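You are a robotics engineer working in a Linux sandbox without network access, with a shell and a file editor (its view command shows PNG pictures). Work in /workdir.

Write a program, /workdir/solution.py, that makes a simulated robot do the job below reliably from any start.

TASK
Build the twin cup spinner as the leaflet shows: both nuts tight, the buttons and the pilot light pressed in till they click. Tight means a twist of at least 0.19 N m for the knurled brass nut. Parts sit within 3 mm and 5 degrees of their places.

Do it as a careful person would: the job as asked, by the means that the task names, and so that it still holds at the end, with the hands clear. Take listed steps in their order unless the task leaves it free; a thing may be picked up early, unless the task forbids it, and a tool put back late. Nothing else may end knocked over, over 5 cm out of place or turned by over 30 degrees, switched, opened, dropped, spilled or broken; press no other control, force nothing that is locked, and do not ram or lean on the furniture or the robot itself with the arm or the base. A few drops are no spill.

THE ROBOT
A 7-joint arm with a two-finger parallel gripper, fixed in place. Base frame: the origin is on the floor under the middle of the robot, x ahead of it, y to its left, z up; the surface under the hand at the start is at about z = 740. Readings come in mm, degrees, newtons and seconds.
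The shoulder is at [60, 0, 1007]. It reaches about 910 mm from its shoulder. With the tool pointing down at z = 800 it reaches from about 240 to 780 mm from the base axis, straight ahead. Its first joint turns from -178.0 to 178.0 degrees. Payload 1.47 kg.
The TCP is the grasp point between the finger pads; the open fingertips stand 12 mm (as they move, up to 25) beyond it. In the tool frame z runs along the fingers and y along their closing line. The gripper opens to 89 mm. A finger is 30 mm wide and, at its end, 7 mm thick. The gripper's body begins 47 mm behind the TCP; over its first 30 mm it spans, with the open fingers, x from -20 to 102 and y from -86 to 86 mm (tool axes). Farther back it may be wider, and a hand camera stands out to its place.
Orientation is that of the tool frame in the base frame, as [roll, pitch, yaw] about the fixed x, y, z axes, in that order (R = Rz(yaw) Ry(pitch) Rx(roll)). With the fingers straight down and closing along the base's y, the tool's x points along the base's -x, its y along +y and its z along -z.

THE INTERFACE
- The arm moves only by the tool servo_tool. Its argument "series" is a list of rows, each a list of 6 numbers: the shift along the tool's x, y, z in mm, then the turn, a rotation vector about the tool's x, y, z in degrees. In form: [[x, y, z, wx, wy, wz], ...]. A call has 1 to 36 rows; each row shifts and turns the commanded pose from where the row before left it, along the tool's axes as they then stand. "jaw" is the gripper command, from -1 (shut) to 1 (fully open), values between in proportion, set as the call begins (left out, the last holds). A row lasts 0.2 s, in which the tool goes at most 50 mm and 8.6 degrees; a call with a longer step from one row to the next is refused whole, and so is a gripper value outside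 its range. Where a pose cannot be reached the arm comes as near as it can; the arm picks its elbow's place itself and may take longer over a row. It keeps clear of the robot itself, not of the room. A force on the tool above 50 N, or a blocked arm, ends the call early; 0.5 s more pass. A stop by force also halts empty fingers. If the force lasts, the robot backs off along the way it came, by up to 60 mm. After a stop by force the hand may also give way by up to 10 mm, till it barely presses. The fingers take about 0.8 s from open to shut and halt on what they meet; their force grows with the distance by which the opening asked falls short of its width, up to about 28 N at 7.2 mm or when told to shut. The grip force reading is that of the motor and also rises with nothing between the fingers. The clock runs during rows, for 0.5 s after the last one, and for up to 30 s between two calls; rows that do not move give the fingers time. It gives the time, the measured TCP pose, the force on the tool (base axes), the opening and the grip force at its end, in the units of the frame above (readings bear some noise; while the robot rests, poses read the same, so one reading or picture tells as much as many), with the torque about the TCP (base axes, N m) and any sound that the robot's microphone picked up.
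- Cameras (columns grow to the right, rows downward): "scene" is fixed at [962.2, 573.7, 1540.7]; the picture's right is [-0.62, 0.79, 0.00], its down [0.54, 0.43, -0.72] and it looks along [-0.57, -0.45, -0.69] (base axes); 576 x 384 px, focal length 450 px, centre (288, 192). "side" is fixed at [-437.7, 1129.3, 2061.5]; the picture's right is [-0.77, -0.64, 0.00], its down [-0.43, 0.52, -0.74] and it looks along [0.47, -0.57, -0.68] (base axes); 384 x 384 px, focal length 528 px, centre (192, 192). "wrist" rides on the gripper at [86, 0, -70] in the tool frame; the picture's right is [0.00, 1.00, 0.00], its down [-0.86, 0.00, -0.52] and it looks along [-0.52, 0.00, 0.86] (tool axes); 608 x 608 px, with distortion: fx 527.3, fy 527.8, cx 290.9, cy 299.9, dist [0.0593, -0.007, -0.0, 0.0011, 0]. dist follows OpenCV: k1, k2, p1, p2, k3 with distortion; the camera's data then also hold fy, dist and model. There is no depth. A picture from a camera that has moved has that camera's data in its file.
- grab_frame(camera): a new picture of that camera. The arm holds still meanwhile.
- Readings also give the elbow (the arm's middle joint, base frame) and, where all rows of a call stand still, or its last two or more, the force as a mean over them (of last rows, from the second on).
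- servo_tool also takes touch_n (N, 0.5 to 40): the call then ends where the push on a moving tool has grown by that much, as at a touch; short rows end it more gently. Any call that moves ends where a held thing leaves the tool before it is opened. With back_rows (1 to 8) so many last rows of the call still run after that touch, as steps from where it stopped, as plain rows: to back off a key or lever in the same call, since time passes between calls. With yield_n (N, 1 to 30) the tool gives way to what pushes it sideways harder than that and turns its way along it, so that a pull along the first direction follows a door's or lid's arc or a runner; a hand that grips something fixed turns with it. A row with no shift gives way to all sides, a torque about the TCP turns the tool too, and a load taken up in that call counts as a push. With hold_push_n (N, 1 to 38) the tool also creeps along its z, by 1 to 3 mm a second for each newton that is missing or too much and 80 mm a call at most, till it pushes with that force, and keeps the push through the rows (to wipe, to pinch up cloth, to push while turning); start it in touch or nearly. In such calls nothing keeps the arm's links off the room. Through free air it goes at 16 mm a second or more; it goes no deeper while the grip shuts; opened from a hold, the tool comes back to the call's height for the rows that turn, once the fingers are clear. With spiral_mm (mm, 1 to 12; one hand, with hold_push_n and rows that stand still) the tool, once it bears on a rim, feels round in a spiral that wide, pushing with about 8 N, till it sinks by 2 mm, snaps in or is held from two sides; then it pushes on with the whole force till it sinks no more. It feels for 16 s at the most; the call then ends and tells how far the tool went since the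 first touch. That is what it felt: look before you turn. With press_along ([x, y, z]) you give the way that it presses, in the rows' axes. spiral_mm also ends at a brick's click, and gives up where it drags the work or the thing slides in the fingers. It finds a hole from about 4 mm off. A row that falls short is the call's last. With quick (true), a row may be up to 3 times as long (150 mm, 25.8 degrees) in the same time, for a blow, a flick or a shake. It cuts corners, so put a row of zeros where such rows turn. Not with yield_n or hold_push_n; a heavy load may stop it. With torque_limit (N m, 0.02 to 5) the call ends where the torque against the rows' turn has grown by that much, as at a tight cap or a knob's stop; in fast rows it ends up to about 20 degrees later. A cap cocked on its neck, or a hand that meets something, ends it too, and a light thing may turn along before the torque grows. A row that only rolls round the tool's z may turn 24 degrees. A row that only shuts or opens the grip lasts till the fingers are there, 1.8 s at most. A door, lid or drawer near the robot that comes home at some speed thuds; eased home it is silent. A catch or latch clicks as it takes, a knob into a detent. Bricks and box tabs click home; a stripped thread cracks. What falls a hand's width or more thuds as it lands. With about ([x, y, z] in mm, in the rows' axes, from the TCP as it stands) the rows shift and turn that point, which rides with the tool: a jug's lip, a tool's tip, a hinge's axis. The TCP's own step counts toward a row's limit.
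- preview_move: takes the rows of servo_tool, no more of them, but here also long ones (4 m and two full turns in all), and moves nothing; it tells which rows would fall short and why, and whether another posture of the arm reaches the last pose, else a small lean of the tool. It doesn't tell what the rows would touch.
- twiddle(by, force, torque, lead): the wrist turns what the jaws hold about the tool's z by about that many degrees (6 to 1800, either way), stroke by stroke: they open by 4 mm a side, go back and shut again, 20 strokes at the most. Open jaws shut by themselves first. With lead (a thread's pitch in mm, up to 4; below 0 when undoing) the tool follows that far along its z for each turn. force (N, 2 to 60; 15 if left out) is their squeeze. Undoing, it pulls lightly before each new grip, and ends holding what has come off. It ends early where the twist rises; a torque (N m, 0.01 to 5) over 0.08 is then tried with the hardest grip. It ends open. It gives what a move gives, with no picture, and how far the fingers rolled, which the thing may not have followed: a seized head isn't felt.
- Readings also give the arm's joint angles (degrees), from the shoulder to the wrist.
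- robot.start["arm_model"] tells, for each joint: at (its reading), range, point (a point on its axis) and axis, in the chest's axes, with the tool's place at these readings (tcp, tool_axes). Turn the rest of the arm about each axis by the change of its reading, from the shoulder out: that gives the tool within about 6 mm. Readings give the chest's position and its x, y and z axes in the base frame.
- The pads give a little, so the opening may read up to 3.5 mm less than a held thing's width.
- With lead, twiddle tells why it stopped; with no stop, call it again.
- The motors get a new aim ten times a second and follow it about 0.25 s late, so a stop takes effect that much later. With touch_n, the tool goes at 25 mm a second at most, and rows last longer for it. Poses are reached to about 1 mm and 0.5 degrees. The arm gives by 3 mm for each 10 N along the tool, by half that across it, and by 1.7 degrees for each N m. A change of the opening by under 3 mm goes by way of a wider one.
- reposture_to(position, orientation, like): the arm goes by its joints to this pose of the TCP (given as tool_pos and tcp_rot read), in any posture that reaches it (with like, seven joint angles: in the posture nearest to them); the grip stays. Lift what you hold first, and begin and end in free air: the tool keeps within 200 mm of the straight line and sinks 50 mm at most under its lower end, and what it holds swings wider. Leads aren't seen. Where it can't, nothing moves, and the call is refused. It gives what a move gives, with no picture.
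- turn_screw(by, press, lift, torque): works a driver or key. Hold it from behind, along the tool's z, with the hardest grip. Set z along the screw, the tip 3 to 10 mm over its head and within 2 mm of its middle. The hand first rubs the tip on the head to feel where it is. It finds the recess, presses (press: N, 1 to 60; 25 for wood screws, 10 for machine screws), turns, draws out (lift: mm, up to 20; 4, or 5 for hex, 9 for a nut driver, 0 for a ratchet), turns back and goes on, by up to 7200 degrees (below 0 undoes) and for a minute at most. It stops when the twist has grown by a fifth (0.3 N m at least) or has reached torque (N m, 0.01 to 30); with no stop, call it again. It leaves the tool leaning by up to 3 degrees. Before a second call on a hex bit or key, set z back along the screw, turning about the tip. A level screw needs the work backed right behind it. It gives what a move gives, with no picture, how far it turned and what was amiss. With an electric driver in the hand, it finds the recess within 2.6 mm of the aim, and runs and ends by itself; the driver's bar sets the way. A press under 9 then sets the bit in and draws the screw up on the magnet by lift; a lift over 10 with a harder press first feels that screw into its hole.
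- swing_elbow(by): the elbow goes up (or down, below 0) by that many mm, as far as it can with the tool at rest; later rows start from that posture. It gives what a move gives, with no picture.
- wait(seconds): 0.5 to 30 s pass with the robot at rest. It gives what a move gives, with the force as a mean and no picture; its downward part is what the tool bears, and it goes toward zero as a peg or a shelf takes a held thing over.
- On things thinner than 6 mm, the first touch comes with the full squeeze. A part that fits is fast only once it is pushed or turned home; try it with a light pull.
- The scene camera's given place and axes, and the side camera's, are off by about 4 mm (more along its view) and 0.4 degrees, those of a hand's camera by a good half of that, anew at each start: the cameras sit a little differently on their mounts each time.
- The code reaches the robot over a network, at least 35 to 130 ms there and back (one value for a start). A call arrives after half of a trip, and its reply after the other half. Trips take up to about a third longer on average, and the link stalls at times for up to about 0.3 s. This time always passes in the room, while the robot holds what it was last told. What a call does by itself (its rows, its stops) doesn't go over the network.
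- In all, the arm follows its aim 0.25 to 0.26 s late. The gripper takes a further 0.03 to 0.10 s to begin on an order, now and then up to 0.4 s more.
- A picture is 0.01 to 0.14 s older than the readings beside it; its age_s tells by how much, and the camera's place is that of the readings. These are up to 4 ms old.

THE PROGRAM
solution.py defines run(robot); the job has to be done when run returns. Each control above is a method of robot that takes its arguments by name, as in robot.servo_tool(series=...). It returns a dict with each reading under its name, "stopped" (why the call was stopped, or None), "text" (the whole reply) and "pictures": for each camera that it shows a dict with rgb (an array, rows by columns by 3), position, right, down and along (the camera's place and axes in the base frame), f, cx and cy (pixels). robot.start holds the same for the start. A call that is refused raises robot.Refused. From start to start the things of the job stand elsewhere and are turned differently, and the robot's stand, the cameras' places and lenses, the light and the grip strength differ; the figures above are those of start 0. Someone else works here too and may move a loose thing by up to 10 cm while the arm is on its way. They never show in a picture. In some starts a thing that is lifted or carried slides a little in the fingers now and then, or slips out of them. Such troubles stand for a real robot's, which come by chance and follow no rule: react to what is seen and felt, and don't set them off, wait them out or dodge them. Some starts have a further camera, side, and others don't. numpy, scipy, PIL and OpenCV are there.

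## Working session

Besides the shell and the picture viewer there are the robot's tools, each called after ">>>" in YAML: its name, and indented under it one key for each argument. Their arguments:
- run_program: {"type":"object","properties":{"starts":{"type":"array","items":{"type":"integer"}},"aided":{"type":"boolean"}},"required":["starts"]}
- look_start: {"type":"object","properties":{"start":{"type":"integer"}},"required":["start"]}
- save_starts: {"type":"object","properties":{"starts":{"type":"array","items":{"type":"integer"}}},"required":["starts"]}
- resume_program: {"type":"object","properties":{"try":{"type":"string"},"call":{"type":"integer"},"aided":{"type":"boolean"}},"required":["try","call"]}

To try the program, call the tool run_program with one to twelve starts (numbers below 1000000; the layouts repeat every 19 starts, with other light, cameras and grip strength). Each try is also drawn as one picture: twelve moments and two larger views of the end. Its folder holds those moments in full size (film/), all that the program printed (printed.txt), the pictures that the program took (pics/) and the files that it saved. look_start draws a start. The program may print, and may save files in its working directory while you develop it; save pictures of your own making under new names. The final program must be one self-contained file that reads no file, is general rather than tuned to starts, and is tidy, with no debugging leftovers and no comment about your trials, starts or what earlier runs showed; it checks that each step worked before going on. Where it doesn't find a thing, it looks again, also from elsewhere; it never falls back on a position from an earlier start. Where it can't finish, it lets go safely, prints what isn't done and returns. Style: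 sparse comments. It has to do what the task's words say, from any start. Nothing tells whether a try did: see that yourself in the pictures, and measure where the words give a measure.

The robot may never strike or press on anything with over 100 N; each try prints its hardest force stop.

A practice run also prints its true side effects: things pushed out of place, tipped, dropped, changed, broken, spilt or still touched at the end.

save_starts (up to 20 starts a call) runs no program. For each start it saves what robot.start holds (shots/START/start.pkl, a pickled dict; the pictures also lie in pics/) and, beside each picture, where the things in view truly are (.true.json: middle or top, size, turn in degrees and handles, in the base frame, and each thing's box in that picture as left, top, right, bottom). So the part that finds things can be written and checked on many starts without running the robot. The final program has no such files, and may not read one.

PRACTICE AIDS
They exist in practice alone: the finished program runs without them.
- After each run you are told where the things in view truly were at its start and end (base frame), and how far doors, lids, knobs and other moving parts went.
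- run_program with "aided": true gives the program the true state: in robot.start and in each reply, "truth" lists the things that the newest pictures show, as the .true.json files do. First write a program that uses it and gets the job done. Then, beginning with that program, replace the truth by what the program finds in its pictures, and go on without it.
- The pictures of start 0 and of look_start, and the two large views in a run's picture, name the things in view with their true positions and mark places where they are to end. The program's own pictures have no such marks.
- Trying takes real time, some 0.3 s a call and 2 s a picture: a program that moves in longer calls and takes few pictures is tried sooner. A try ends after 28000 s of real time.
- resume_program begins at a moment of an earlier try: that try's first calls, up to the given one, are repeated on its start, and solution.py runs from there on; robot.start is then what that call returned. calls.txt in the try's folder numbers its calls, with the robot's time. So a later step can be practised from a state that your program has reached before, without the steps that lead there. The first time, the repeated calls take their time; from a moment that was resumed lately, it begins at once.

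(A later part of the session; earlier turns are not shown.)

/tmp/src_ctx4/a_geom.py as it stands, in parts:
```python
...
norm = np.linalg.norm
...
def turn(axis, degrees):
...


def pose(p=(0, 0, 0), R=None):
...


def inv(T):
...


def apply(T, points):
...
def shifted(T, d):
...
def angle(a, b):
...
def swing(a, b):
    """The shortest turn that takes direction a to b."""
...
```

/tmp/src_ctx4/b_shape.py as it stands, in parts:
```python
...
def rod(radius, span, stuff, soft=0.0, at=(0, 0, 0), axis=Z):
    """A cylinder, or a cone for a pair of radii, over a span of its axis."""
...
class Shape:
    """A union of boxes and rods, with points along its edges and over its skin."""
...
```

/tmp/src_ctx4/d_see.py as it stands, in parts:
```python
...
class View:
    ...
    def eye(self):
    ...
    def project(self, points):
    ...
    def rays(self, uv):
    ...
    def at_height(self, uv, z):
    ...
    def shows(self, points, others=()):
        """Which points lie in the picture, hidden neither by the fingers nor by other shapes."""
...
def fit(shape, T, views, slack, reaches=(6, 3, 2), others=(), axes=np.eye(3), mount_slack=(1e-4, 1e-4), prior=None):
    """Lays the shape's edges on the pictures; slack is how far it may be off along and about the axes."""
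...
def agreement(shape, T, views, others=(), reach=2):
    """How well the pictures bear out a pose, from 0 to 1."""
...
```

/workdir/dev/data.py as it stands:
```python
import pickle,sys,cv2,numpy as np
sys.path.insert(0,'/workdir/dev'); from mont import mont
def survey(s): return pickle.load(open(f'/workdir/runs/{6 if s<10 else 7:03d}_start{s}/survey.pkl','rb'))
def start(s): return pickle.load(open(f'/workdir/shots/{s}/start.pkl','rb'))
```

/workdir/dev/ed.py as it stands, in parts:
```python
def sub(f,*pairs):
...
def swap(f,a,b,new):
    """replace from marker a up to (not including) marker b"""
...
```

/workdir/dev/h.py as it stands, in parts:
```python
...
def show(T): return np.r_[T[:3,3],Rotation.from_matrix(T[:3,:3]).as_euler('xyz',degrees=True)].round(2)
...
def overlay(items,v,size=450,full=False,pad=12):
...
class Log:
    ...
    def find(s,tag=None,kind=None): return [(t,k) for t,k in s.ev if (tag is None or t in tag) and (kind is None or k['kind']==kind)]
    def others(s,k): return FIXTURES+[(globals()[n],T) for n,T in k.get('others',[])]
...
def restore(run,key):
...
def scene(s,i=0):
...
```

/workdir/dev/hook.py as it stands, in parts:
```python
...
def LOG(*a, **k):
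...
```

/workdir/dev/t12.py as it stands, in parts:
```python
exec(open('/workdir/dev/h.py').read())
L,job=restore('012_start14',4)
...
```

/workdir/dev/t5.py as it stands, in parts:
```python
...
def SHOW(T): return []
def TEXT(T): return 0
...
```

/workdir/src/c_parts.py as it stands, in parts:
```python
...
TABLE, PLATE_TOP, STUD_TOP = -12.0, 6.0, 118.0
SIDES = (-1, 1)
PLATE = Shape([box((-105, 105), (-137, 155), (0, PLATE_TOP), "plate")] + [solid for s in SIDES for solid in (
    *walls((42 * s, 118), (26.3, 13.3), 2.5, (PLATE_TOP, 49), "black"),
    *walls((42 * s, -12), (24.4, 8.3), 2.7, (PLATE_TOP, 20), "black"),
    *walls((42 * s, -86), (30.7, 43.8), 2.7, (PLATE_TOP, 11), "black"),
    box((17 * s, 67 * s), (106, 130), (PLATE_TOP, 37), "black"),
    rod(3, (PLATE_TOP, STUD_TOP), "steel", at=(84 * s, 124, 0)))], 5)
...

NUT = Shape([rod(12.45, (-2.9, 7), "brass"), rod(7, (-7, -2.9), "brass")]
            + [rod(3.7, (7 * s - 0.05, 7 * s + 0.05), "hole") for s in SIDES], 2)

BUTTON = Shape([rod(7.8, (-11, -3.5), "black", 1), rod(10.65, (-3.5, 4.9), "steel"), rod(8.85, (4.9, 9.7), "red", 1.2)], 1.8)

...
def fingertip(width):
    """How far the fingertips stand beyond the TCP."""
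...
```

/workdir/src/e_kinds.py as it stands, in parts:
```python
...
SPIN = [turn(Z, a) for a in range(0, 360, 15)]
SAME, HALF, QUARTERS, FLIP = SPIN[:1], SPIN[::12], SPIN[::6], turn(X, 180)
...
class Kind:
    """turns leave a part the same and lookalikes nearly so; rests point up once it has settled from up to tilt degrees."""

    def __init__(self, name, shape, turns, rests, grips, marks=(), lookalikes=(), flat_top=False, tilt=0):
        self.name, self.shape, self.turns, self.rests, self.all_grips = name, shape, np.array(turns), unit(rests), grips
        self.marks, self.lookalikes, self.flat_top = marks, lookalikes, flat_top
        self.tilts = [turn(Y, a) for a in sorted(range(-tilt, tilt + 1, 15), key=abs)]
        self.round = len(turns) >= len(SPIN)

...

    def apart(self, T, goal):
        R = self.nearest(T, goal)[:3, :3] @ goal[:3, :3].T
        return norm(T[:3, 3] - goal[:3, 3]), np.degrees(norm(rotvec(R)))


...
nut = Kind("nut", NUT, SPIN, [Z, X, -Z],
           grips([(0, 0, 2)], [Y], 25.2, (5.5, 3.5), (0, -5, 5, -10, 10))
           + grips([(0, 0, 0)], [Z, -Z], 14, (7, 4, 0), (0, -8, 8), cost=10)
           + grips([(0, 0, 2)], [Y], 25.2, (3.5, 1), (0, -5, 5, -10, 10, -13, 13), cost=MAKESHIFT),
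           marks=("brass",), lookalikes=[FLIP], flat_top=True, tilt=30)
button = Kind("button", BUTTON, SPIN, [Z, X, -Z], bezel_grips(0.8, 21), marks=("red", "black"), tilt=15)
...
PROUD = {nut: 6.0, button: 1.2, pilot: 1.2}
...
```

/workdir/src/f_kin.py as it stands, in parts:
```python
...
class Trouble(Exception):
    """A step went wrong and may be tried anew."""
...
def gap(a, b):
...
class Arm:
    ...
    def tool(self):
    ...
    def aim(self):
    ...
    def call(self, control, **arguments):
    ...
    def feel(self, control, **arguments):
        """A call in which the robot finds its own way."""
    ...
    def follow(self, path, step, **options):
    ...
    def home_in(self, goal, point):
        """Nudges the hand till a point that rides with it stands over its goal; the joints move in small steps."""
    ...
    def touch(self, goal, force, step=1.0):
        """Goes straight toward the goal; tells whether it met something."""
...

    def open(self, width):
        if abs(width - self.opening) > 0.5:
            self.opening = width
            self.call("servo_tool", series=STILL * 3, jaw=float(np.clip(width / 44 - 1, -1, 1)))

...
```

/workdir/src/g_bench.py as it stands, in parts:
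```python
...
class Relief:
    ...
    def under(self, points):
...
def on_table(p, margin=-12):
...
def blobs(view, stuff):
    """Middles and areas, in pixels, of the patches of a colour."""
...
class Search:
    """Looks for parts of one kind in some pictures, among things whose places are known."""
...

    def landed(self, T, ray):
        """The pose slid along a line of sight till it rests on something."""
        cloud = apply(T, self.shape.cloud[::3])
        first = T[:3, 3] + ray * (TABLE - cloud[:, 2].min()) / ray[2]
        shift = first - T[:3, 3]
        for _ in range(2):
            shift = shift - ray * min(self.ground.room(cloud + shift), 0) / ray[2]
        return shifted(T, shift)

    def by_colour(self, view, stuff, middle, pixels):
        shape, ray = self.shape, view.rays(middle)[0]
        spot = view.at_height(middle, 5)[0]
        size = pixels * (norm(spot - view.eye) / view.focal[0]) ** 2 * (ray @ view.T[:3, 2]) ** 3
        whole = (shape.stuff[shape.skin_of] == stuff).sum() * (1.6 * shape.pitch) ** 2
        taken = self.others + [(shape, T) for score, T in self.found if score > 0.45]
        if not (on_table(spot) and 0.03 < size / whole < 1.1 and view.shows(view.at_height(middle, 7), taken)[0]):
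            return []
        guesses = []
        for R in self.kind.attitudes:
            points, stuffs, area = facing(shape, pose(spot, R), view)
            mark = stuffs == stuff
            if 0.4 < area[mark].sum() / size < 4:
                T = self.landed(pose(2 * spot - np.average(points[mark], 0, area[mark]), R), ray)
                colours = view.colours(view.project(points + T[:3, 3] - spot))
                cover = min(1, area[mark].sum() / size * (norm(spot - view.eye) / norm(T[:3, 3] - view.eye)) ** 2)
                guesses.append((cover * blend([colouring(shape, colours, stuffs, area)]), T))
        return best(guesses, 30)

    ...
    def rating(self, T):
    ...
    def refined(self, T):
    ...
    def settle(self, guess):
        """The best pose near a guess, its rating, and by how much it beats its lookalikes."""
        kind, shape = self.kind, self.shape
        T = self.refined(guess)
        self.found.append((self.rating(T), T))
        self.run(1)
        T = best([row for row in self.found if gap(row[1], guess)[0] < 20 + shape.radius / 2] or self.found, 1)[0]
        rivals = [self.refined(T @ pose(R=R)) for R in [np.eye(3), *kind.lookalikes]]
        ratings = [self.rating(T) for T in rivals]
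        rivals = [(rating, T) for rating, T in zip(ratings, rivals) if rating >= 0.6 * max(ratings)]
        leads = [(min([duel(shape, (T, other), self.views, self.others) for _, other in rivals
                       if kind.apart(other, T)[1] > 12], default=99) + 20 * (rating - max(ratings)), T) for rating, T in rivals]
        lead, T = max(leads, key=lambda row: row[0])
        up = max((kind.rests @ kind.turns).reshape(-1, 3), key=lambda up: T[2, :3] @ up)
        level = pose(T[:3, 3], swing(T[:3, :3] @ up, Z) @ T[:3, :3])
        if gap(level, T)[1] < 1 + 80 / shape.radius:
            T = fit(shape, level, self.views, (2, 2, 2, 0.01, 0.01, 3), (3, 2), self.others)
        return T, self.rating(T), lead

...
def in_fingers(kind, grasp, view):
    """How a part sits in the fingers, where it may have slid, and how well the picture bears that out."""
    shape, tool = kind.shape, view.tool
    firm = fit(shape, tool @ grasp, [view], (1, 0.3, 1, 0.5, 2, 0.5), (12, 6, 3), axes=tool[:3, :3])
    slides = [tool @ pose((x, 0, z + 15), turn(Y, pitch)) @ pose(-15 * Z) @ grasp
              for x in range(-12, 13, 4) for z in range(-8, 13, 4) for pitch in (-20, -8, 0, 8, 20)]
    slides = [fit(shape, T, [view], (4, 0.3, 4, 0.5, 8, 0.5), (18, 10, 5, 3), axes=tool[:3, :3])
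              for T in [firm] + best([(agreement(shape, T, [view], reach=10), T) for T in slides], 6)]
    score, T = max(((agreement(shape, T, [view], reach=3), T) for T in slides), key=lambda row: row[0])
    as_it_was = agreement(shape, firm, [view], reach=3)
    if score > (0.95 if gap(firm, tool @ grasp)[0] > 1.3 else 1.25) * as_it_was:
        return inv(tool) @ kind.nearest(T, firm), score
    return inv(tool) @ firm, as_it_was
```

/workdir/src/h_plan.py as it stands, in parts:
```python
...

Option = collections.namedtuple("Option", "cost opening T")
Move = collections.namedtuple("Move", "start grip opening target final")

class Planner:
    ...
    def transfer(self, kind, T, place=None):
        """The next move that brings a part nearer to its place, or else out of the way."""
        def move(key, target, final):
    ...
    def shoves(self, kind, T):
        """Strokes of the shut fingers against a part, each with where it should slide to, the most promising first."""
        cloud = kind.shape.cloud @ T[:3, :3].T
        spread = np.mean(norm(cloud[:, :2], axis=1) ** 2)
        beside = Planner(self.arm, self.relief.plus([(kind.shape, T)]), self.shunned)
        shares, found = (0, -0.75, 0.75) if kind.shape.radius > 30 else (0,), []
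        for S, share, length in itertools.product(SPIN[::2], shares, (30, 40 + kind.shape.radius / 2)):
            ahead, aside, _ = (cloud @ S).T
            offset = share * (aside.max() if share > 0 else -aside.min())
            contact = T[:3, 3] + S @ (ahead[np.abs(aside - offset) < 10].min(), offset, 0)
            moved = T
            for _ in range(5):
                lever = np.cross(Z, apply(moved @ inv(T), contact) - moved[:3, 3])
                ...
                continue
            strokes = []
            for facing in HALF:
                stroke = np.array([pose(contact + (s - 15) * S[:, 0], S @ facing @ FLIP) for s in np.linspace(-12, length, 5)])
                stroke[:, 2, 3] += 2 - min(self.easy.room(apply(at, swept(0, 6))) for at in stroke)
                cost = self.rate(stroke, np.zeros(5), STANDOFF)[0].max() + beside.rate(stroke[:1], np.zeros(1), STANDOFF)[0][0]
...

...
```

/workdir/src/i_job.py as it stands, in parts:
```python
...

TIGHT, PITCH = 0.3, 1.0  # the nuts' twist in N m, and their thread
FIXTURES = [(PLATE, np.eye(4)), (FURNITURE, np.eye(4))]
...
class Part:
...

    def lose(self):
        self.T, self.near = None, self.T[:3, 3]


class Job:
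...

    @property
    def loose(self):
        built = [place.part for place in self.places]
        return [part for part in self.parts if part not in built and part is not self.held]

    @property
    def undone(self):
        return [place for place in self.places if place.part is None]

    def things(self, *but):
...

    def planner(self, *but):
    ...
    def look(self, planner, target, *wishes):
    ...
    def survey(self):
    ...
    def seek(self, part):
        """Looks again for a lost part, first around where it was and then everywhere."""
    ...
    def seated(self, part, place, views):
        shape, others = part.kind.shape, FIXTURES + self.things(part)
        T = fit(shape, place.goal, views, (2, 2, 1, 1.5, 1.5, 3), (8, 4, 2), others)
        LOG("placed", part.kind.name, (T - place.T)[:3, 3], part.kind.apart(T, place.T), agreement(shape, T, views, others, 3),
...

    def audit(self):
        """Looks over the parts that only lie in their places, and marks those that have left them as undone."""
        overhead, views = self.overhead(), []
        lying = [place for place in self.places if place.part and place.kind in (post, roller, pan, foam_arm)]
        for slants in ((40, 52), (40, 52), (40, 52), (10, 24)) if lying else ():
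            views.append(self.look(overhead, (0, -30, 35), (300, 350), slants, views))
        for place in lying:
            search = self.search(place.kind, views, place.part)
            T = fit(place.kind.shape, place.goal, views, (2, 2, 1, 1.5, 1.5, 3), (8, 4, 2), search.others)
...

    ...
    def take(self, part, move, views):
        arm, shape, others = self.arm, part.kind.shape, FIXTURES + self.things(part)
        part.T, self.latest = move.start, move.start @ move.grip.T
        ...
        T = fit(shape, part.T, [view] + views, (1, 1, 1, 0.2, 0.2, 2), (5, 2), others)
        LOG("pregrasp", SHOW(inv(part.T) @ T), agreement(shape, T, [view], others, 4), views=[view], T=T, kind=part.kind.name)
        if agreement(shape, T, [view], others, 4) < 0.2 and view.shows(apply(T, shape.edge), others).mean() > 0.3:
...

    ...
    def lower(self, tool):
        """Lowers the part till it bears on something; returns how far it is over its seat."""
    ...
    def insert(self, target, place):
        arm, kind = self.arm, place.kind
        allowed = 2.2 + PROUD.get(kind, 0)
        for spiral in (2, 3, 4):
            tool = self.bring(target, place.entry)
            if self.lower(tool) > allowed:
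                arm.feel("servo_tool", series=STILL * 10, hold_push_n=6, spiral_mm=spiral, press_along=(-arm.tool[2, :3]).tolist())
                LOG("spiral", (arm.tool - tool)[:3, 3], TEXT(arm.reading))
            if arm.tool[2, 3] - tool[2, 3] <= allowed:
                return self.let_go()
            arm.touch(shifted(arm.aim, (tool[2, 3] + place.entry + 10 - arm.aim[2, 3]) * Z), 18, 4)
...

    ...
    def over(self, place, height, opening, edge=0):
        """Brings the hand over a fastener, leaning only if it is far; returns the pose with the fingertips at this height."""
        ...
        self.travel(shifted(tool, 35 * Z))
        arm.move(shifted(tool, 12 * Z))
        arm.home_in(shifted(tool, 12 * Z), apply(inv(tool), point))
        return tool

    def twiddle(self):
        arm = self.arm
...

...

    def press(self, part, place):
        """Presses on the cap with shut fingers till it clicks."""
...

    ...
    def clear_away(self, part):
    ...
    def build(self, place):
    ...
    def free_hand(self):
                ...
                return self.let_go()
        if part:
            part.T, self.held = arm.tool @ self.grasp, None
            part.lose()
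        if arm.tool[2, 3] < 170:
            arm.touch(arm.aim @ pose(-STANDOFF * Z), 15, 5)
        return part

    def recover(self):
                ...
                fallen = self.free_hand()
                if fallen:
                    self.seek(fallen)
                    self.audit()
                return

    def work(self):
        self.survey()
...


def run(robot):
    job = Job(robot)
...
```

View /tmp/a.png

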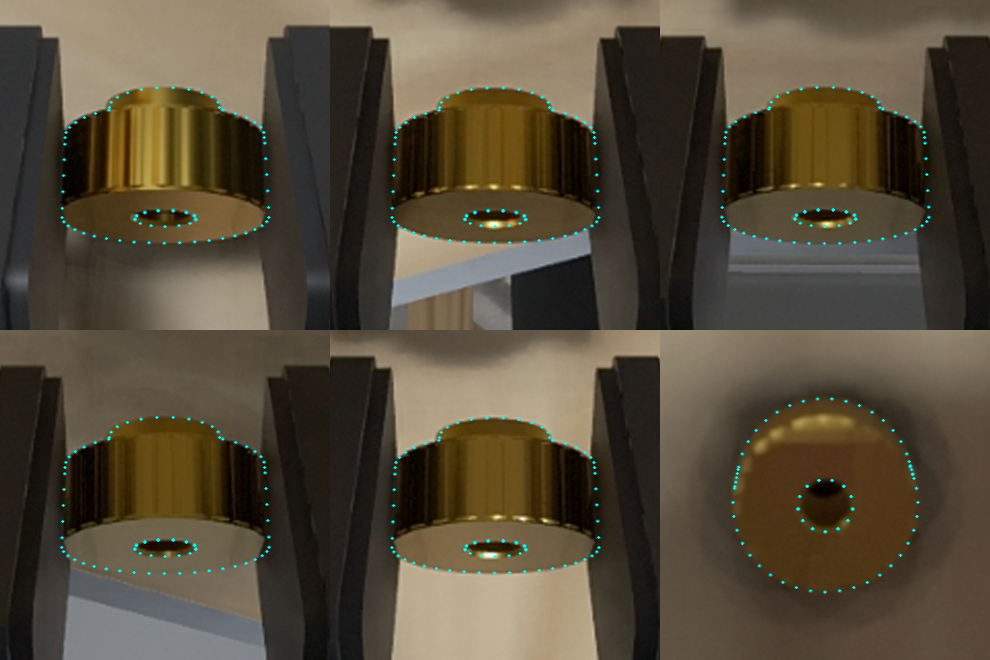

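```bash
cd /workdir && export OMP_NUM_THREADS=1 OPENBLAS_NUM_THREADS=1 && sed -n 1,156p src/b_shape.py | sed -n '55,110p' && cat > dev/t13.py <<'E'
exec(open('/workdir/dev/h.py').read())
BARE=Shape([rod(12.45, (-2.9, 7), "steel"), rod(7, (-7, -2.9), "steel")]+ [rod(3.7, (7 * s - 0.05, 7 * s + 0.05), "hole") for s in SIDES], 2)
bare=Kind('x',BARE,SPIN,[Z],[])
rng=np.random.default_rng(0)
for run in sys.argv[1:]:
    L=Log(run); out=[]
    for t,k in L.find(('pregrasp','inhand'),'nut'):
        v=L.v(k['views'][0]); T=k.get('T0',k['T'])
        if t=='pregrasp':
            out.append('P%d %.2f/%.2f off %.2f'%(v.id,agreement(NUT,T,[v],FIXTURES,4),agreement(BARE,T,[v],FIXTURES,4),max(agreement(BARE,shifted(T,turn(Z,a)@X*32),[v],FIXTURES,4) for a in range(0,360,45))))
        else:
            g=inv(v.tool)@T; g1,s1=in_fingers(bare,g,v); e=[]
            for n in range(2):
                g0=pose(rng.uniform(-6,6,3)*(1,0,1),turn(Y,rng.uniform(-10,10)))@g
                e.append([nut.apart(in_fingers(K,g0,v)[0],g1)[0] for K in (nut,bare)])
            out.append('H%d %.2f/%.2f d%.1f,%.0f slid %.1f/%.1f'%(v.id,in_fingers(nut,g,v)[1],s1,*nut.apart(g1,g),*np.max(e,0)))
    print(run,' | '.join(out))
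E
python3 dev/t13.py 013_start11 013_start14 012_start17 012_start10
```

```text
                out = self.ring(half[0], min(self.pitch, half[0] / 2))
                yield out * (half[0] + slope * z) + z * Z, np.cross(Z, out)
            return
        for k, a, b in itertools.product(range(3), (-1, 1), (-1, 1)):
            along = np.eye(3)[k]
            yield np.outer(self.steps(half[k]), along) + np.roll([0, a, b], k) * half, along

    def faces(self, half, slope):
        pitch = 1.6 * self.pitch
        if slope is not None:
            out = self.ring(half[0], pitch)
            for z in self.steps(half[2], pitch):
                yield out * (half[0] + slope * z) + z * Z, unit(out - slope * Z)
            for s in (-1, 1):
                middle = (half[0] + slope * s * half[2]) / 2
                for r in middle + self.steps(middle, pitch):
                    yield self.ring(r, pitch) * r + s * half[2] * Z, s * Z
            return
        for k, s in itertools.product(range(3), (-1, 1)):
            spans = [[s * half[j]] if j == k else self.steps(half[j], pitch) for j in range(3)]
            yield np.array(list(itertools.product(*spans))), s * np.eye(3)[k]

    def gather(self, source, lift=0.0):
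        rows = [(apply(s["T"], p), np.broadcast_to(d, p.shape) @ s["T"][:3, :3].T, np.full(len(p), i))
                for i, s in enumerate(self.solids) for p, d in source(s["half"], s["slope"])]
        points, directions, owner = (np.concatenate(column) for column in zip(*rows))
        outside = self.distance(points + lift * directions) > (0.01 if lift else -0.1)
        return points[outside], directions[outside], owner[outside]

    def distance(self, points):
        """Signed distance of points from the shape."""
        local = (points[None] - self.p[:, None]) @ self.R
        d = np.abs(local) - self.half[:, None]
        rods = local[self.round]
        d[self.round, :, 0] = (norm(rods[..., :2], axis=2) - self.half[self.round, :1]
                               - self.slope[self.round, None] * np.clip(rods[..., 2], -self.half[self.round, 2:],
                                                                        self.half[self.round, 2:]))
        d[self.round, :, 1] = -1e3
        return (norm(np.maximum(d, 0), axis=2) + np.minimum(d.max(2), 0)).min(0)

    def cast(self, eye, rays, shrink=0.0):
        """For each ray the distance to the first solid it meets, that solid (-1: none) and the face's axis."""
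        o = (eye - self.p)[:, None] @ self.R
        d = rays @ self.R
        d[np.abs(d) < 1e-9] = 1e-9
        half = np.maximum(self.half - shrink, 1e-3)[:, None]
        near, far = (-np.sign(d) * half - o) / d, (np.sign(d) * half - o) / d
        k = self.round
        if k.any():
            o, d, slope = o[k], d[k], self.slope[k, None]
            r, dr = half[k, :, 0] + slope * o[..., 2], slope * d[..., 2]
            a = (d[..., :2] ** 2).sum(2) - dr ** 2
            b = (o[..., :2] * d[..., :2]).sum(2) - r * dr
            square = b * b - a * ((o[..., :2] ** 2).sum(2) - r * r)
            root = np.sqrt(np.maximum(square, 0))
            enter = np.where((a < 0) & (dr < 0), -1e9, (-b - root) / a)
013_start11 P68 0.75/0.83 off 0.10 | P75 0.74/0.84 off 0.28 | H76 0.69/0.82 d0.4,2 slid 1.0/0.6 | H77 0.61/0.79 d1.1,2 slid 2.3/1.6 | P80 0.73/0.86 off 0.07 | H81 0.65/0.74 d0.4,0 slid 3.5/3.4 | H82 0.59/0.78 d0.2,0 slid 0.5/0.5 | P85 0.76/0.93 off 0.10 | H86 0.68/0.82 d0.4,0 slid 2.8/1.8 | H87 0.59/0.79 d0.4,1 slid 2.9/0.5 | P90 0.82/0.91 off 0.07 | H91 0.71/0.79 d0.3,0 slid 4.0/3.9 | P98 0.78/0.93 off 0.04 | H99 0.50/0.84 d0.5,0 slid 0.7/0.6 | H100 0.63/0.83 d0.5,1 slid 3.1/1.9 | P103 0.84/0.86 off 0.04 | H104 0.24/0.75 d0.2,0 slid 20.5/1.1 | H105 0.18/0.64 d0.2,0 slid 22.0/2.8 | P108 0.88/0.89 off 0.06 | H109 0.29/0.74 d0.2,0 slid 24.5/3.0 | H110 0.14/0.66 d0.2,0 slid 24.0/5.6 | P113 0.84/0.87 off 0.05 | H114 0.28/0.69 d0.2,0 slid 23.8/1.5 | H115 0.19/0.71 d0.1,0 slid 3.7/2.4 | P118 0.83/0.87 off 0.05 | H119 0.28/0.71 d0.2,0 slid 21.9/6.1 | H120 0.17/0.73 d0.2,0 slid 21.9/3.0 | P123 0.85/0.88 off 0.04 | H124 0.27/0.76 d1.0,0 slid 19.7/0.4 | H125 0.27/0.79 d0.2,0 slid 4.0/0.6 | P128 0.84/0.90 off 0.07 | H129 0.72/0.85 d0.2,0 slid 0.2/0.2 | H130 0.59/0.88 d0.0,0 slid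 1.2/0.4
013_start14 P67 0.65/0.78 off 0.16 | H68 0.79/0.80 d0.1,0 slid 0.3/0.3 | H69 0.69/0.85 d0.1,0 slid 0.6/0.5 | P72 0.07/0.79 off 0.04 | P75 0.73/0.91 off 0.03 | H76 0.65/0.76 d0.3,0 slid 0.2/0.4 | H77 0.48/0.70 d0.1,0 slid 0.4/0.3 | P80 0.72/0.84 off 0.05 | H81 0.80/0.86 d0.4,0 slid 0.1/0.0 | H82 0.67/0.85 d0.1,0 slid 0.2/0.0
012_start17 P65 0.83/0.85 off 0.21 | H66 0.69/0.81 d0.3,0 slid 0.8/0.7 | H67 0.65/0.80 d0.2,0 slid 1.8/1.7 | P70 0.69/0.77 off 0.04 | H71 0.78/0.84 d0.1,0 slid 0.6/0.2 | H72 0.71/0.89 d0.1,0 slid 4.3/0.1 | P75 0.75/0.87 off 0.12 | H76 0.76/0.81 d0.2,0 slid 0.8/0.2 | H77 0.64/0.86 d0.1,0 slid 0.8/0.7
012_start10 P65 0.69/0.85 off 0.04 | H66 0.60/0.74 d0.8,0 slid 1.6/1.8 | H67 0.69/0.83 d0.6,0 slid 1.5/1.6 | P70 0.77/0.89 off 0.07 | H71 0.80/0.86 d0.5,0 slid 0.3/0.1 | H72 0.67/0.88 d0.1,0 slid 0.7/0.6 | P78 0.82/0.91 off 0.16 | H79 0.79/0.80 d0.3,0 slid 0.1/0.5 | H80 0.70/0.88 d0.2,0 slid 0.0/1.0
```

```bash
cd /workdir && export OMP_NUM_THREADS=1 OPENBLAS_NUM_THREADS=1 && cat > dev/t14.py <<'E'
exec(open('/workdir/dev/h.py').read())
for run in sys.argv[1:]:
    L=Log(run); seen=set()
    for t,k in L.find(('audit','inspect')):
        if tuple(k['views']) in seen or (t=='inspect' and not (k['kind']=='nut' and k['T'][2,3]>100)): continue
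        seen.add(tuple(k['views'])); vs=[L.v(i) for i in k['views']]; o=L.others(k)[2:]
        T=fit(PLATE,np.eye(4),vs,(4,4,1,.01,.01,1),(10,5,3,2),o)
        print(run,t,k['views'],show(T)[[0,1,2,5]],'%.2f %.2f'%(agreement(PLATE,np.eye(4),vs,o),agreement(PLATE,T,vs,o)),[show(fit(PLATE,np.eye(4),[v],(4,4,.01,.01,.01,1),(10,5,3,2),o))[[0,1,5]].round(1).tolist() for v in vs])
E
python3 dev/t14.py 013_start11 013_start14 013_start1 013_start3 012_start17 012_start10
```

```text
013_start11 audit [207, 208, 209, 210] [ 0.81 -0.34  0.3  -0.09] 0.46 0.63 [[0.8, -0.5, -0.0], [0.9, -0.7, -0.1], [1.4, -0.4, 0.0], [0.7, -0.0, -0.2]]
013_start14 inspect [83, 84] [ 5.21 -2.36  0.08 -0.82] 0.05 0.44 [[5.5, -2.9, -1.4], [1.1, 0.9, -0.3]]
013_start1 inspect [62, 63] [ 0.14 -0.37  0.15  0.06] 0.66 0.70 [[-0.0, -0.5, 0.2], [0.5, -0.2, 0.2]]
013_start1 inspect [75, 76] [-0.33  0.19  0.46  0.14] 0.73 0.73 [[-0.3, -0.0, 0.2], [-0.5, -0.6, 0.1]]
013_start1 inspect [75, 76, 77] [-0.26  0.26  0.46  0.08] 0.71 0.70 [[-0.3, -0.0, 0.2], [-0.5, -0.6, 0.1], [-0.0, 0.2, 0.0]]
013_start1 inspect [75, 76, 77, 78] [-0.46  0.3   0.65  0.04] 0.68 0.70 [[-0.3, -0.0, 0.2], [-0.5, -0.6, 0.1], [-0.0, 0.2, 0.0], [-0.8, -0.6, 0.2]]
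013_start1 inspect [75, 76, 77, 78, 79] [-0.46  0.42  0.65  0.02] 0.68 0.70 [[-0.3, -0.0, 0.2], [-0.5, -0.6, 0.1], [-0.0, 0.2, 0.0], [-0.8, -0.6, 0.2], [0.1, 0.4, -0.2]]
013_start3 audit [151, 152, 153, 154] [-0.08  0.22 -0.11  0.05] 0.62 0.62 [[-0.1, 0.4, 0.0], [0.4, 0.5, -0.1], [0.3, 0.1, -0.0], [-0.3, 0.3, 0.1]]
012_start17 inspect [78, 79] [-0.42  0.16  0.36  0.11] 0.60 0.63 [[-0.5, 0.2, 0.2], [0.0, -0.3, 0.2]]
012_start17 inspect [78, 79, 80] [-0.4  -0.12 -0.23 -0.04] 0.65 0.69 [[-0.5, 0.2, 0.2], [0.0, -0.3, 0.2], [-0.6, 0.0, -0.1]]
012_start17 audit [170, 171, 172, 173] [-0.17  0.37  0.03  0.06] 0.56 0.59 [[-0.3, 0.4, 0.2], [-0.3, 0.4, 0.0], [-0.2, 0.5, 0.0], [0.0, -0.1, 0.2]]
012_start10 inspect [73, 74] [ 0.35  0.36  0.46 -0.21] 0.50 0.56 [[0.5, 0.3, -0.1], [0.3, -0.3, -0.2]]
012_start10 inspect [73, 74, 75] [ 0.36  0.31  0.42 -0.23] 0.49 0.55 [[0.5, 0.3, -0.1], [0.3, -0.3, -0.2], [0.8, -0.4, -0.2]]
012_start10 audit [156, 157, 158, 159] [ 0.42  0.02  0.19 -0.05] 0.53 0.55 [[0.5, -0.2, -0.2], [0.7, -0.2, -0.1], [0.3, 0.3, -0.1], [0.2, -0.3, 0.1]]
```

```bash
cd /workdir && export OMP_NUM_THREADS=1 OPENBLAS_NUM_THREADS=1 && grep "wind" runs/013_start11/log.txt | sed 's/.*ft_force: //; s/ | width.*//; s/ | ft_torque://' | tr '\n' ' ' && python3 - <<'E'
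exec(open('/workdir/dev/h.py').read())
L=Log('013_start1')
t,k=[e for e in L.find(('inspect',),'nut') if e[1]['views']==[75,76,77]][0]
vs=[L.v(i) for i in k['views']]; S=Search(nut,vs,L.others(k)); print('\n',show(k['T0']))
for z in (111,113,115,117,121):
    T=S.refined(pose((-84,124,z))); print(z,show(T),S.rating(T),agreement(NUT,T,vs,S.others))
print(S.rating(pose((-84,124,111))))
for s in range(19):
    job=scene(s)[0]
    print(s,[(p.kind.name,p.T[:3,3].round().astype(int).tolist(),round(angle(p.T[:3,2],Z)),round(apply(p.T,p.kind.shape.cloud)[:,0].min())) for p in job.parts if p.T is not None and not on_table(apply(p.T,p.kind.shape.cloud),22).all()])
E
```

```text
[-3.2, 1.5, -0.3] [0.01, 0.08, 0.05] [-2.4, 1.7, 1.6] [0.03, 0.04, 0.0] [-4.2, -0.5, -0.8] [0.07, 0.11, -0.01] [-4.0, 0.4, -0.5] [-0.04, 0.07, 0.04] [-3.5, 1.0, 0.1] [-0.01, 0.02, 0.06] [-4.7, -1.7, 0.4] [-0.03, 0.13, 0.01] [-3.9, -0.2, -0.2] [-0.02, 0.02, -0.05] [-4.6, -3.9, 0.0] [-0.09, 0.11, 0.02] [-4.1, -1.7, -0.1] [0.0, 0.06, 0.01] [-3.9, 1.0, 0.3] [-0.05, 0.05, 0.01] [-2.8, 0.7, -0.1] [-0.01, 0.05, 0.02] [-2.3, 1.2, 0.9] [-0.05, 0.06, -0.02] [-4.1, -2.6, 0.5] [0.01, 0.08, -0.02] [-2.9, 0.9, 0.2] [0.05, 0.12, 0.04] [-2.5, -0.7, -0.7] [0.01, 0.04, 0.05] [-4.8, -0.9, 0.0] [-0.04, 0.05, 0.01] [-4.2, 0.5, 0.1] [-0.03, 0.02, 0.05] [-3.0, 4.0, -0.2] [-0.03, 0.0, 0.02] [-5.1, 0.9, 0.2] [-0.04, 0.07, 0.02] [-3.3, -0.5, 0.4] [0.06, 0.09, 0.0] [-4.4, -0.7, 0.3] [0.0, 0.12, 0.04] [-5.9, -1.8, 1.0] [-0.01, 0.13, 0.0] [-4.8, 0.0, 0.8] [0.02, 0.18, 0.1] [-0.5, 0.5, -0.3] [0.06, 0.04, -0.03] 
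 [-84.   124.   120.34   0.     0.     0.  ]
111 [-84.51 123.92 110.97   0.65   0.22   0.98] 0.5641594351392826 0.5641594351392826
113 [-84.51 123.92 110.97   0.63   0.24   0.06] 0.5624462753959957 0.5624462753959957
115 [-84.51 123.91 110.97   0.58   0.26  -0.52] 0.5592310519401992 0.5592310519401992
117 [-84.5  123.91 110.99   0.62   0.18  -0.47] 0.5588116043015884 0.5588116043015884
121 [-84.5  124.1  118.76  -8.69  -1.42   8.89] 0.25565235225056415 0.25565235225056415
0.45768323205912337
0 [('motor', [-186, 385, 26], 1, -216), ('drip pan', [-189, -232, 8], 1, -230)]
1 [('nut', [-210, 10, -2], 32, -224), ('nut', [-214, 332, 1], 89, -222), ('drip pan', [-199, -176, 27], 126, -222)]
2 [('nut', [-210, 93, -3], 36, -224), ('button', [-217, 346, -1], 1, -228), ('drip pan', [-188, -347, 8], 1, -225)]
3 [('pilot light', [-217, -66, -1], 13, -226), ('button', [-219, 167, -5], 12, -230)]
4 [('drip pan', [-178, -198, 7], 1, -225), ('drip pan', [-175, -431, 5], 172, -221)]
5 [('drip pan', [-172, -189, 7], 1, -215)]
6 [('nut', [-210, 145, -3], 33, -224), ('drip pan', [-185, -126, 10], 179, -230), ('drip pan', [-187, -428, 7], 10, -230)]
7 [('nut', [-209, 96, 0], 58, -222)]
8 [('pilot light', [-224, -9, -4], 92, -234)]
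9 [('button', [-215, 162, -5], 11, -226), ('drip pan', [-175, -216, 7], 1, -219)]
10 [('drip pan', [-174, -230, 8], 179, -212)]
11 [('drip pan', [-182, -395, 18], 23, -212)]
12 []
13 [('nut', [-200, 448, -5], 171, -214), ('pilot light', [-221, 278, 0], 8, -230)]
14 [('drip pan', [-178, -312, 8], 1, -225)]
15 [('drip pan', [-174, -223, 7], 1, -217)]
16 [('hood', [-116, 507, 14], 90, -219), ('nut', [-221, 140, -1], 90, -229), ('pilot light', [-217, 361, -3], 4, -225), ('drip pan', [-171, -168, 7], 1, -219)]
17 [('nut', [-215, 342, 1], 88, -223), ('drip pan', [-172, -124, 7], 1, -220)]
18 [('nut', [-216, 155, -6], 2, -229), ('drip pan', [-182, -428, 4], 172, -224), ('drip pan', [-187, -190, 9], 176, -216)]
```

```bash
cd /workdir && export OMP_NUM_THREADS=1 OPENBLAS_NUM_THREADS=1 && python3 - <<'E'
exec(open('/workdir/dev/h.py').read())
L=Log('013_start14')
t,k=L.find(('inspect',),'nut')[-1]; T=k['T']; ims=[]
for i in list(range(85,109))+[277,278]:
    v=L.v(i); s=v.shows(apply(T,NUT.edge),L.others(k)).mean()
    if v.shows(apply(T,NUT.edge)).mean()>.5:
        print(i,round(s,2),round(agreement(NUT,T,[v],L.others(k),3),2),[(m,a) for m,a in blobs(v,'brass') if norm(m-v.project(T[:3,3]))<25])
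        ims.append(overlay([(NUT,T)],v,250,pad=22))
ims=(ims+ims)[:10]
cv2.imwrite('/tmp/a.png',np.vstack([np.hstack(ims[:5]),np.hstack(ims[5:])]))
E
```

```text
85 0.78 0.3 [(array([325., 228.]), np.int32(188)), (array([333., 246.]), np.int32(188))]
86 0.9 0.33 [(array([304., 222.]), np.int32(840))]
87 0.15 0.38 [(array([336., 257.]), np.int32(120))]
88 0.0 0.0 []
89 0.9 0.43 [(array([168., 376.]), np.int32(796))]
101 0.9 0.33 [(array([434., 174.]), np.int32(872))]
277 0.9 0.47 [(array([292., 242.]), np.int32(2096))]
278 0.9 0.3 [(array([289., 236.]), np.int32(780)), (array([300., 268.]), np.int32(228))]
```

View /tmp/a.png

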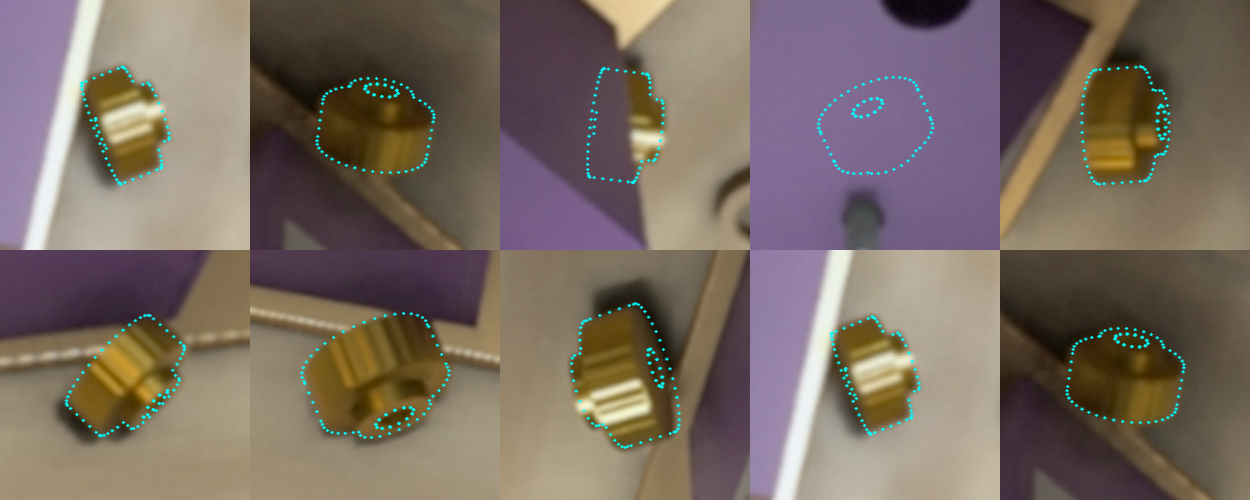

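```bash
cd /workdir && export OMP_NUM_THREADS=1 OPENBLAS_NUM_THREADS=1 && python3 - <<'E'
exec(open('dev/ed.py').read())
swap('c_parts.py','NUT = Shape','BUTTON =','''# Polished brass mirrors the colours around it, so close up a nut is known by its outline alone.
NUT, PLAIN_NUT = (Shape([rod(12.45, (-2.9, 7), stuff), rod(7, (-7, -2.9), stuff)]
                        + [rod(3.7, (7 * s - 0.05, 7 * s + 0.05), "hole") for s in SIDES], 2) for stuff in ("brass", "steel"))

''')
sub('e_kinds.py',
'flat_top=False, tilt=0):','flat_top=False, tilt=0, close_up=None):',
'self.marks, self.lookalikes, self.flat_top = marks, lookalikes, flat_top','self.marks, self.lookalikes, self.flat_top, self.close_up = marks, lookalikes, flat_top, close_up or shape',
'lookalikes=[FLIP], flat_top=True, tilt=30)','lookalikes=[FLIP], flat_top=True, tilt=30, close_up=PLAIN_NUT)',
'''    def apart(self, T, goal):''','''    def levelled(self, T):
        """The pose tipped onto the nearest side that the part can rest on."""
        up = max((self.rests @ self.turns).reshape(-1, 3), key=lambda up: T[2, :3] @ up)
        return pose(T[:3, 3], swing(T[:3, :3] @ up, Z) @ T[:3, :3])

    def apart(self, T, goal):''')
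swap('g_bench.py','    def landed(','        size = pixels','''    def landed(self, T, ray, floor=0):
        """The pose slid along a line of sight till it rests on something near the floor's height."""
        cloud = apply(T, self.shape.cloud[::3])
        shift = ray * (floor + TABLE - cloud[:, 2].min()) / ray[2]
        for _ in range(2):
            ground = self.ground.under(cloud + shift)
            shift += ray * np.max((ground - cloud[:, 2] - shift[2])[ground < floor + 60], initial=0) / ray[2]
        return shifted(T, shift)

    def floor(self, view, middle):
        """The height of the hood's top where a pixel shows something on it, and that of the board elsewhere."""
        top = self.ground.under(view.at_height(middle, 108))[0]
        return top if top > 90 else 0

    def by_colour(self, view, stuff, middle, pixels):
        shape, ray, floor = self.shape, view.rays(middle)[0], self.floor(view, middle)
        spot = view.at_height(middle, floor + 6)[0]
''')
sub('g_bench.py',
'view.shows(view.at_height(middle, 7), taken)[0]','view.shows(spot[None], taken)[0]',
'area[mark]), R), ray)','area[mark]), R), ray, floor)',
'''        up = max((kind.rests @ kind.turns).reshape(-1, 3), key=lambda up: T[2, :3] @ up)
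        level = pose(T[:3, 3], swing(T[:3, :3] @ up, Z) @ T[:3, :3])
        if gap(level, T)[1] < 1 + 80 / shape.radius:
            T = fit(shape, level,''','''        if gap(kind.levelled(T), T)[1] < 1 + 80 / shape.radius:
            T = fit(shape, kind.levelled(T),''',
'shape, tool = kind.shape, view.tool','shape, tool = kind.close_up, view.tool')
sub('f_kin.py','''    def open(self, width):''','''    def twist(self, degrees, limit):
        """Turns the hand clockwise about the vertical; tells whether the twist against it rose to the limit."""
        down = -self.commanded[2, :3]
        stopped = self.call("servo_tool", series=[[0, 0, 0, *(4 * down).tolist()]] * (degrees // 4), torque_limit=limit)
        self.commanded = self.measured if stopped else self.commanded @ pose(R=turn(down, degrees))
        if stopped and "torque grew" not in stopped:
            raise Trouble(stopped)
        return bool(stopped)

    def open(self, width):''')
sub('h_plan.py',
'''
Option = coll''','''
# Tool poses for pushing a thing at the origin along x; the leaning ones pass close by a wall.
PUSHERS = [T @ pose(-fingertip(0) * Z) for S in HALF
           for T in (pose(-15 * X, S @ FLIP), pose(-7 * X, S @ QUARTERS[1] @ FLIP) @ pose(8 * X, turn(Y, -15)))]

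Option = coll''',
'''            for facing in HALF:
                stroke = np.array([pose(contact + (s - 15) * S[:, 0], S @ facing @ FLIP) for s in np.linspace(-12, length, 5)])
''','''            for pusher in PUSHERS:
                stroke = np.array([pose(contact + s * S[:, 0], S) @ pusher for s in np.linspace(-14, length, 5)])
''')
sub('i_job.py',
'TIGHT, PITCH = 0.3, 1.0  # the nuts\' twist in N m, and their thread','TWISTS = (0.28, 0.28, 0.28, 0.27, 0.25, 0.22)  # in N m, for the rounds on a nut; a weak grip slips before the higher ones',
'''        shape, others = part.kind.shape, FIXTURES + self.things(part)
        T = fit(shape, place.goal''','''        shape, others = part.kind.close_up, FIXTURES + self.things(part)
        T = fit(shape, place.goal''',
'self.arm, part.kind.shape, FIXTURES','self.arm, part.kind.close_up, FIXTURES',
'''    def audit(self):
        """Looks over the parts that only lie in their places, and marks those that have left them as undone."""
        overhead, views = self.overhead(), []
        lying = [place for place in self.places if place.part and place.kind in (post, roller, pan, foam_arm)]
        for slants in ((40, 52), (40, 52), (40, 52), (10, 24)) if lying else ():
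            views.append(self.look(overhead, (0, -30, 35), (300, 350), slants, views))
        for place in lying:
''','''    def look_over(self, target):
        """Pictures of the build from all sides; the work frame follows the plate if its board has slid."""
        camera, overhead, others, views = self.arm.camera, self.overhead(), self.things(), []
        for slants in ((40, 52), (40, 52), (40, 52), (10, 24)):
            views.append(self.look(overhead, target, (300, 350), slants, views))
        T = fit(PLATE, np.eye(4), views, (6, 6, 0.01, 0.01, 0.01, 2), (16, 10, 5, 3, 2), others)
        LOG("board", SHOW(T), agreement(PLATE, T, views, others), agreement(PLATE, np.eye(4), views, others))
        if agreement(PLATE, T, views, others) > 1.2 * agreement(PLATE, np.eye(4), views, others):
            camera.work = camera.work @ T
        return views

    def audit(self):
        """Looks over the parts that only lie in their places, and marks those that have left them as undone."""
        views = self.look_over((0, -30, 35))
        for place in [place for place in self.places if place.part and place.kind in (post, roller, pan, foam_arm)]:
''',
'''        allowed = 2.2 + PROUD.get(kind, 0)
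''','''        proud = PROUD.get(kind, 0)
''',
'if self.lower(tool) > allowed:','if self.lower(tool) > proud + 2.2:',
'''            if arm.tool[2, 3] - tool[2, 3] <= allowed:
''','''            *aside, height = (arm.tool - tool)[:3, 3]
            if norm(aside) < 4 and -3 < height - proud <= 2.2:
''',
'''        arm.move(shifted(tool, 12 * Z))
        arm.home_in(shifted(tool, 12 * Z), apply''','''        arm.move(shifted(tool, 17 * Z))
        arm.home_in(shifted(tool, 17 * Z), apply''',
'''                if fallen:
                    self.seek(fallen)
                    self.audit()
''','''                self.audit()
                if fallen:
                    self.seek(fallen)
''')
swap('i_job.py','    def twiddle(self):','    def press(self','''    def twiddle(self, twist):
        stopped = self.arm.feel("twiddle", by=1800, torque=twist, lead=1)
        LOG("twiddle", self.arm.tool[:3, 3], self.arm.reading["joint angles"][2], TEXT(self.arm.reading))
        return "torque asked for" in (stopped or "")

    def wind(self, twist):
        """Turns a nut by strokes about the vertical, which a leaning hand can also make."""
        arm, stroke = self.arm, 96
        back = [pose(arm.aim[:3, 3], turn(Z, a) @ arm.aim[:3, :3]) for a in np.linspace(-stroke / 2, stroke / 2, 9)]
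        for k in range(10):
            arm.open(34)
            arm.follow(back[1 if k else 5:], 28)
            arm.open(0)
            tight = arm.twist(stroke, twist)
            LOG("wind", k, arm.tool[:3, 3], TEXT(arm.reading))
            if tight:
                return True
        return False

    def tighten(self, part, place):
        """Runs a nut down in rounds, with the hand set anew for each, till the twist is reached."""
        arm = self.arm
        for k, twist in enumerate(TWISTS):
            self.latest = tool = self.over(place, place.T[2, 3] - 1.5, 36, 6.5)
            arm.touch(tool, 6, 3)
            arm.open(0)
            tight, gripped = False, abs(arm.width - 24) < 3
            LOG("nut", (arm.tool - tool)[:3, 3], arm.width, arm.reading["ft_force"])
            if gripped:
                tight = self.twiddle(twist) if tool[2, 2] < -0.99 and k < 3 else self.wind(twist)
                part.T = place.T
            arm.open(38)
            arm.move(shifted(arm.aim, 35 * Z), 10)
            if not gripped:
                raise Trouble("the fingers missed the nut")
            if tight:
                return self.seated(part, place, self.look_over((0, 50, 50))) and part.T[2, 3] - place.T[2, 3] < 1.7
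        raise Trouble("the nut did not come tight")

''')
sub('i_job.py',
'''        if part:
            part.T, self.held = arm.tool @ self.grasp, None
            part.lose()
''','''        if part:
            part.T, self.held = arm.tool @ self.grasp, None
            part.lose()
        if arm.holding and not arm.opening:
            arm.open(arm.width + 10)
''')
swap('i_job.py','    def work(self):','def run(robot)','''    @contextlib.contextmanager
    def attempt(self):
        try:
            yield
        except Trouble as trouble:
            print(f"Trying again: {trouble}")
            LOG("TROUBLE", trouble)
            self.shunned.append(self.latest)
            self.recover()

    def work(self):
        self.survey()
        for part in self.parts * 3:
            if part.precarious:
                with self.attempt():
                    self.clear_away(part)
        while self.undone:
            place = self.undone[0]
            place.tries += 1
            if place.tries > 12:
                raise Trouble(f"the {place.kind.name} could not be built in")
            with self.attempt():
                self.build(place)
                if not self.undone:
                    self.audit()


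''')
sub('i_job.py','''    def lose(self):''','''    @property
    def precarious(self):
        """Whether it lies aslant at the table's edge, from where it may creep off."""
        return (self.T is not None and gap(self.kind.levelled(self.T), self.T)[1] > 15
                and not on_table(apply(self.T, self.kind.shape.cloud), 5).all())

    def lose(self):''')
E
python3 - <<'E'
exec(open('/workdir/dev/h.py').read())
L,job=restore('013_start1',0)
for p in job.parts:
    if p.T[0,3]<-190: print(p.kind.name,show(p.T),gap(p.kind.levelled(p.T),p.T)[1],apply(p.T,p.kind.shape.cloud)[:,0].min(),p.precarious)
p=[p for p in job.parts if p.precarious][0]
m=job.planner(p).transfer(p.kind,p.T); print(show(m.target),show(m.start@m.grip.T),m.grip.width,m.opening,m.grip.cost)
t,k=[e for e in L.find(('inspect',),'nut') if e[1]['views']==[75,76,77]][0]
S=Search(nut,[L.v(i) for i in k['views']],L.others(k)); T,a,b=S.settle(k['T0']); print(show(T),a,b)
S=Search(nut,[L.v(i) for i in range(80,84)],L.others(k)); print([(s,show(T)) for s,T in S.run(1)])
L=Log('013_start14'); t,k=L.find(('inspect',),'nut')[-1]
S=Search(nut,[L.v(i) for i in range(85,89)],L.others(k)); print([(s,show(T)) for s,T in S.run(1)])
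E
```

```text
nut [-209.92    9.93   -1.84   -4.2   -32.09   12.85] 32.33073128452365 -224.18283302568736 False
nut [-214.32  331.32    0.46  -17.39  -89.     14.2 ] 1.000743107014685 -222.02593023835658 False
drip pan [-204.05 -176.63    6.84   24.41   -0.16  -89.44] 24.41173207769536 -232.30972698790194 True
[-135. -340.    8.    0.    0.  120.] [-212.62 -176.67   25.72 -155.59   -0.16  -89.44] 54 72.0 0.0
[-84.39 123.77 116.56 172.06  -0.85  18.25] 0.369419878277305 99.0
[(np.float64(0.1414047643990572), array([ -81.83,  125.72,  121.91,  175.49,  -87.49, -137.14])), (np.float64(0.09095394568823016), array([  76.6 ,  124.23,  130.37, -179.16,  -86.76, -163.92]))]
[(np.float64(0.33830391240479996), array([-108.92,  111.64,   13.17,  173.12,  -89.64,   38.83]))]
```

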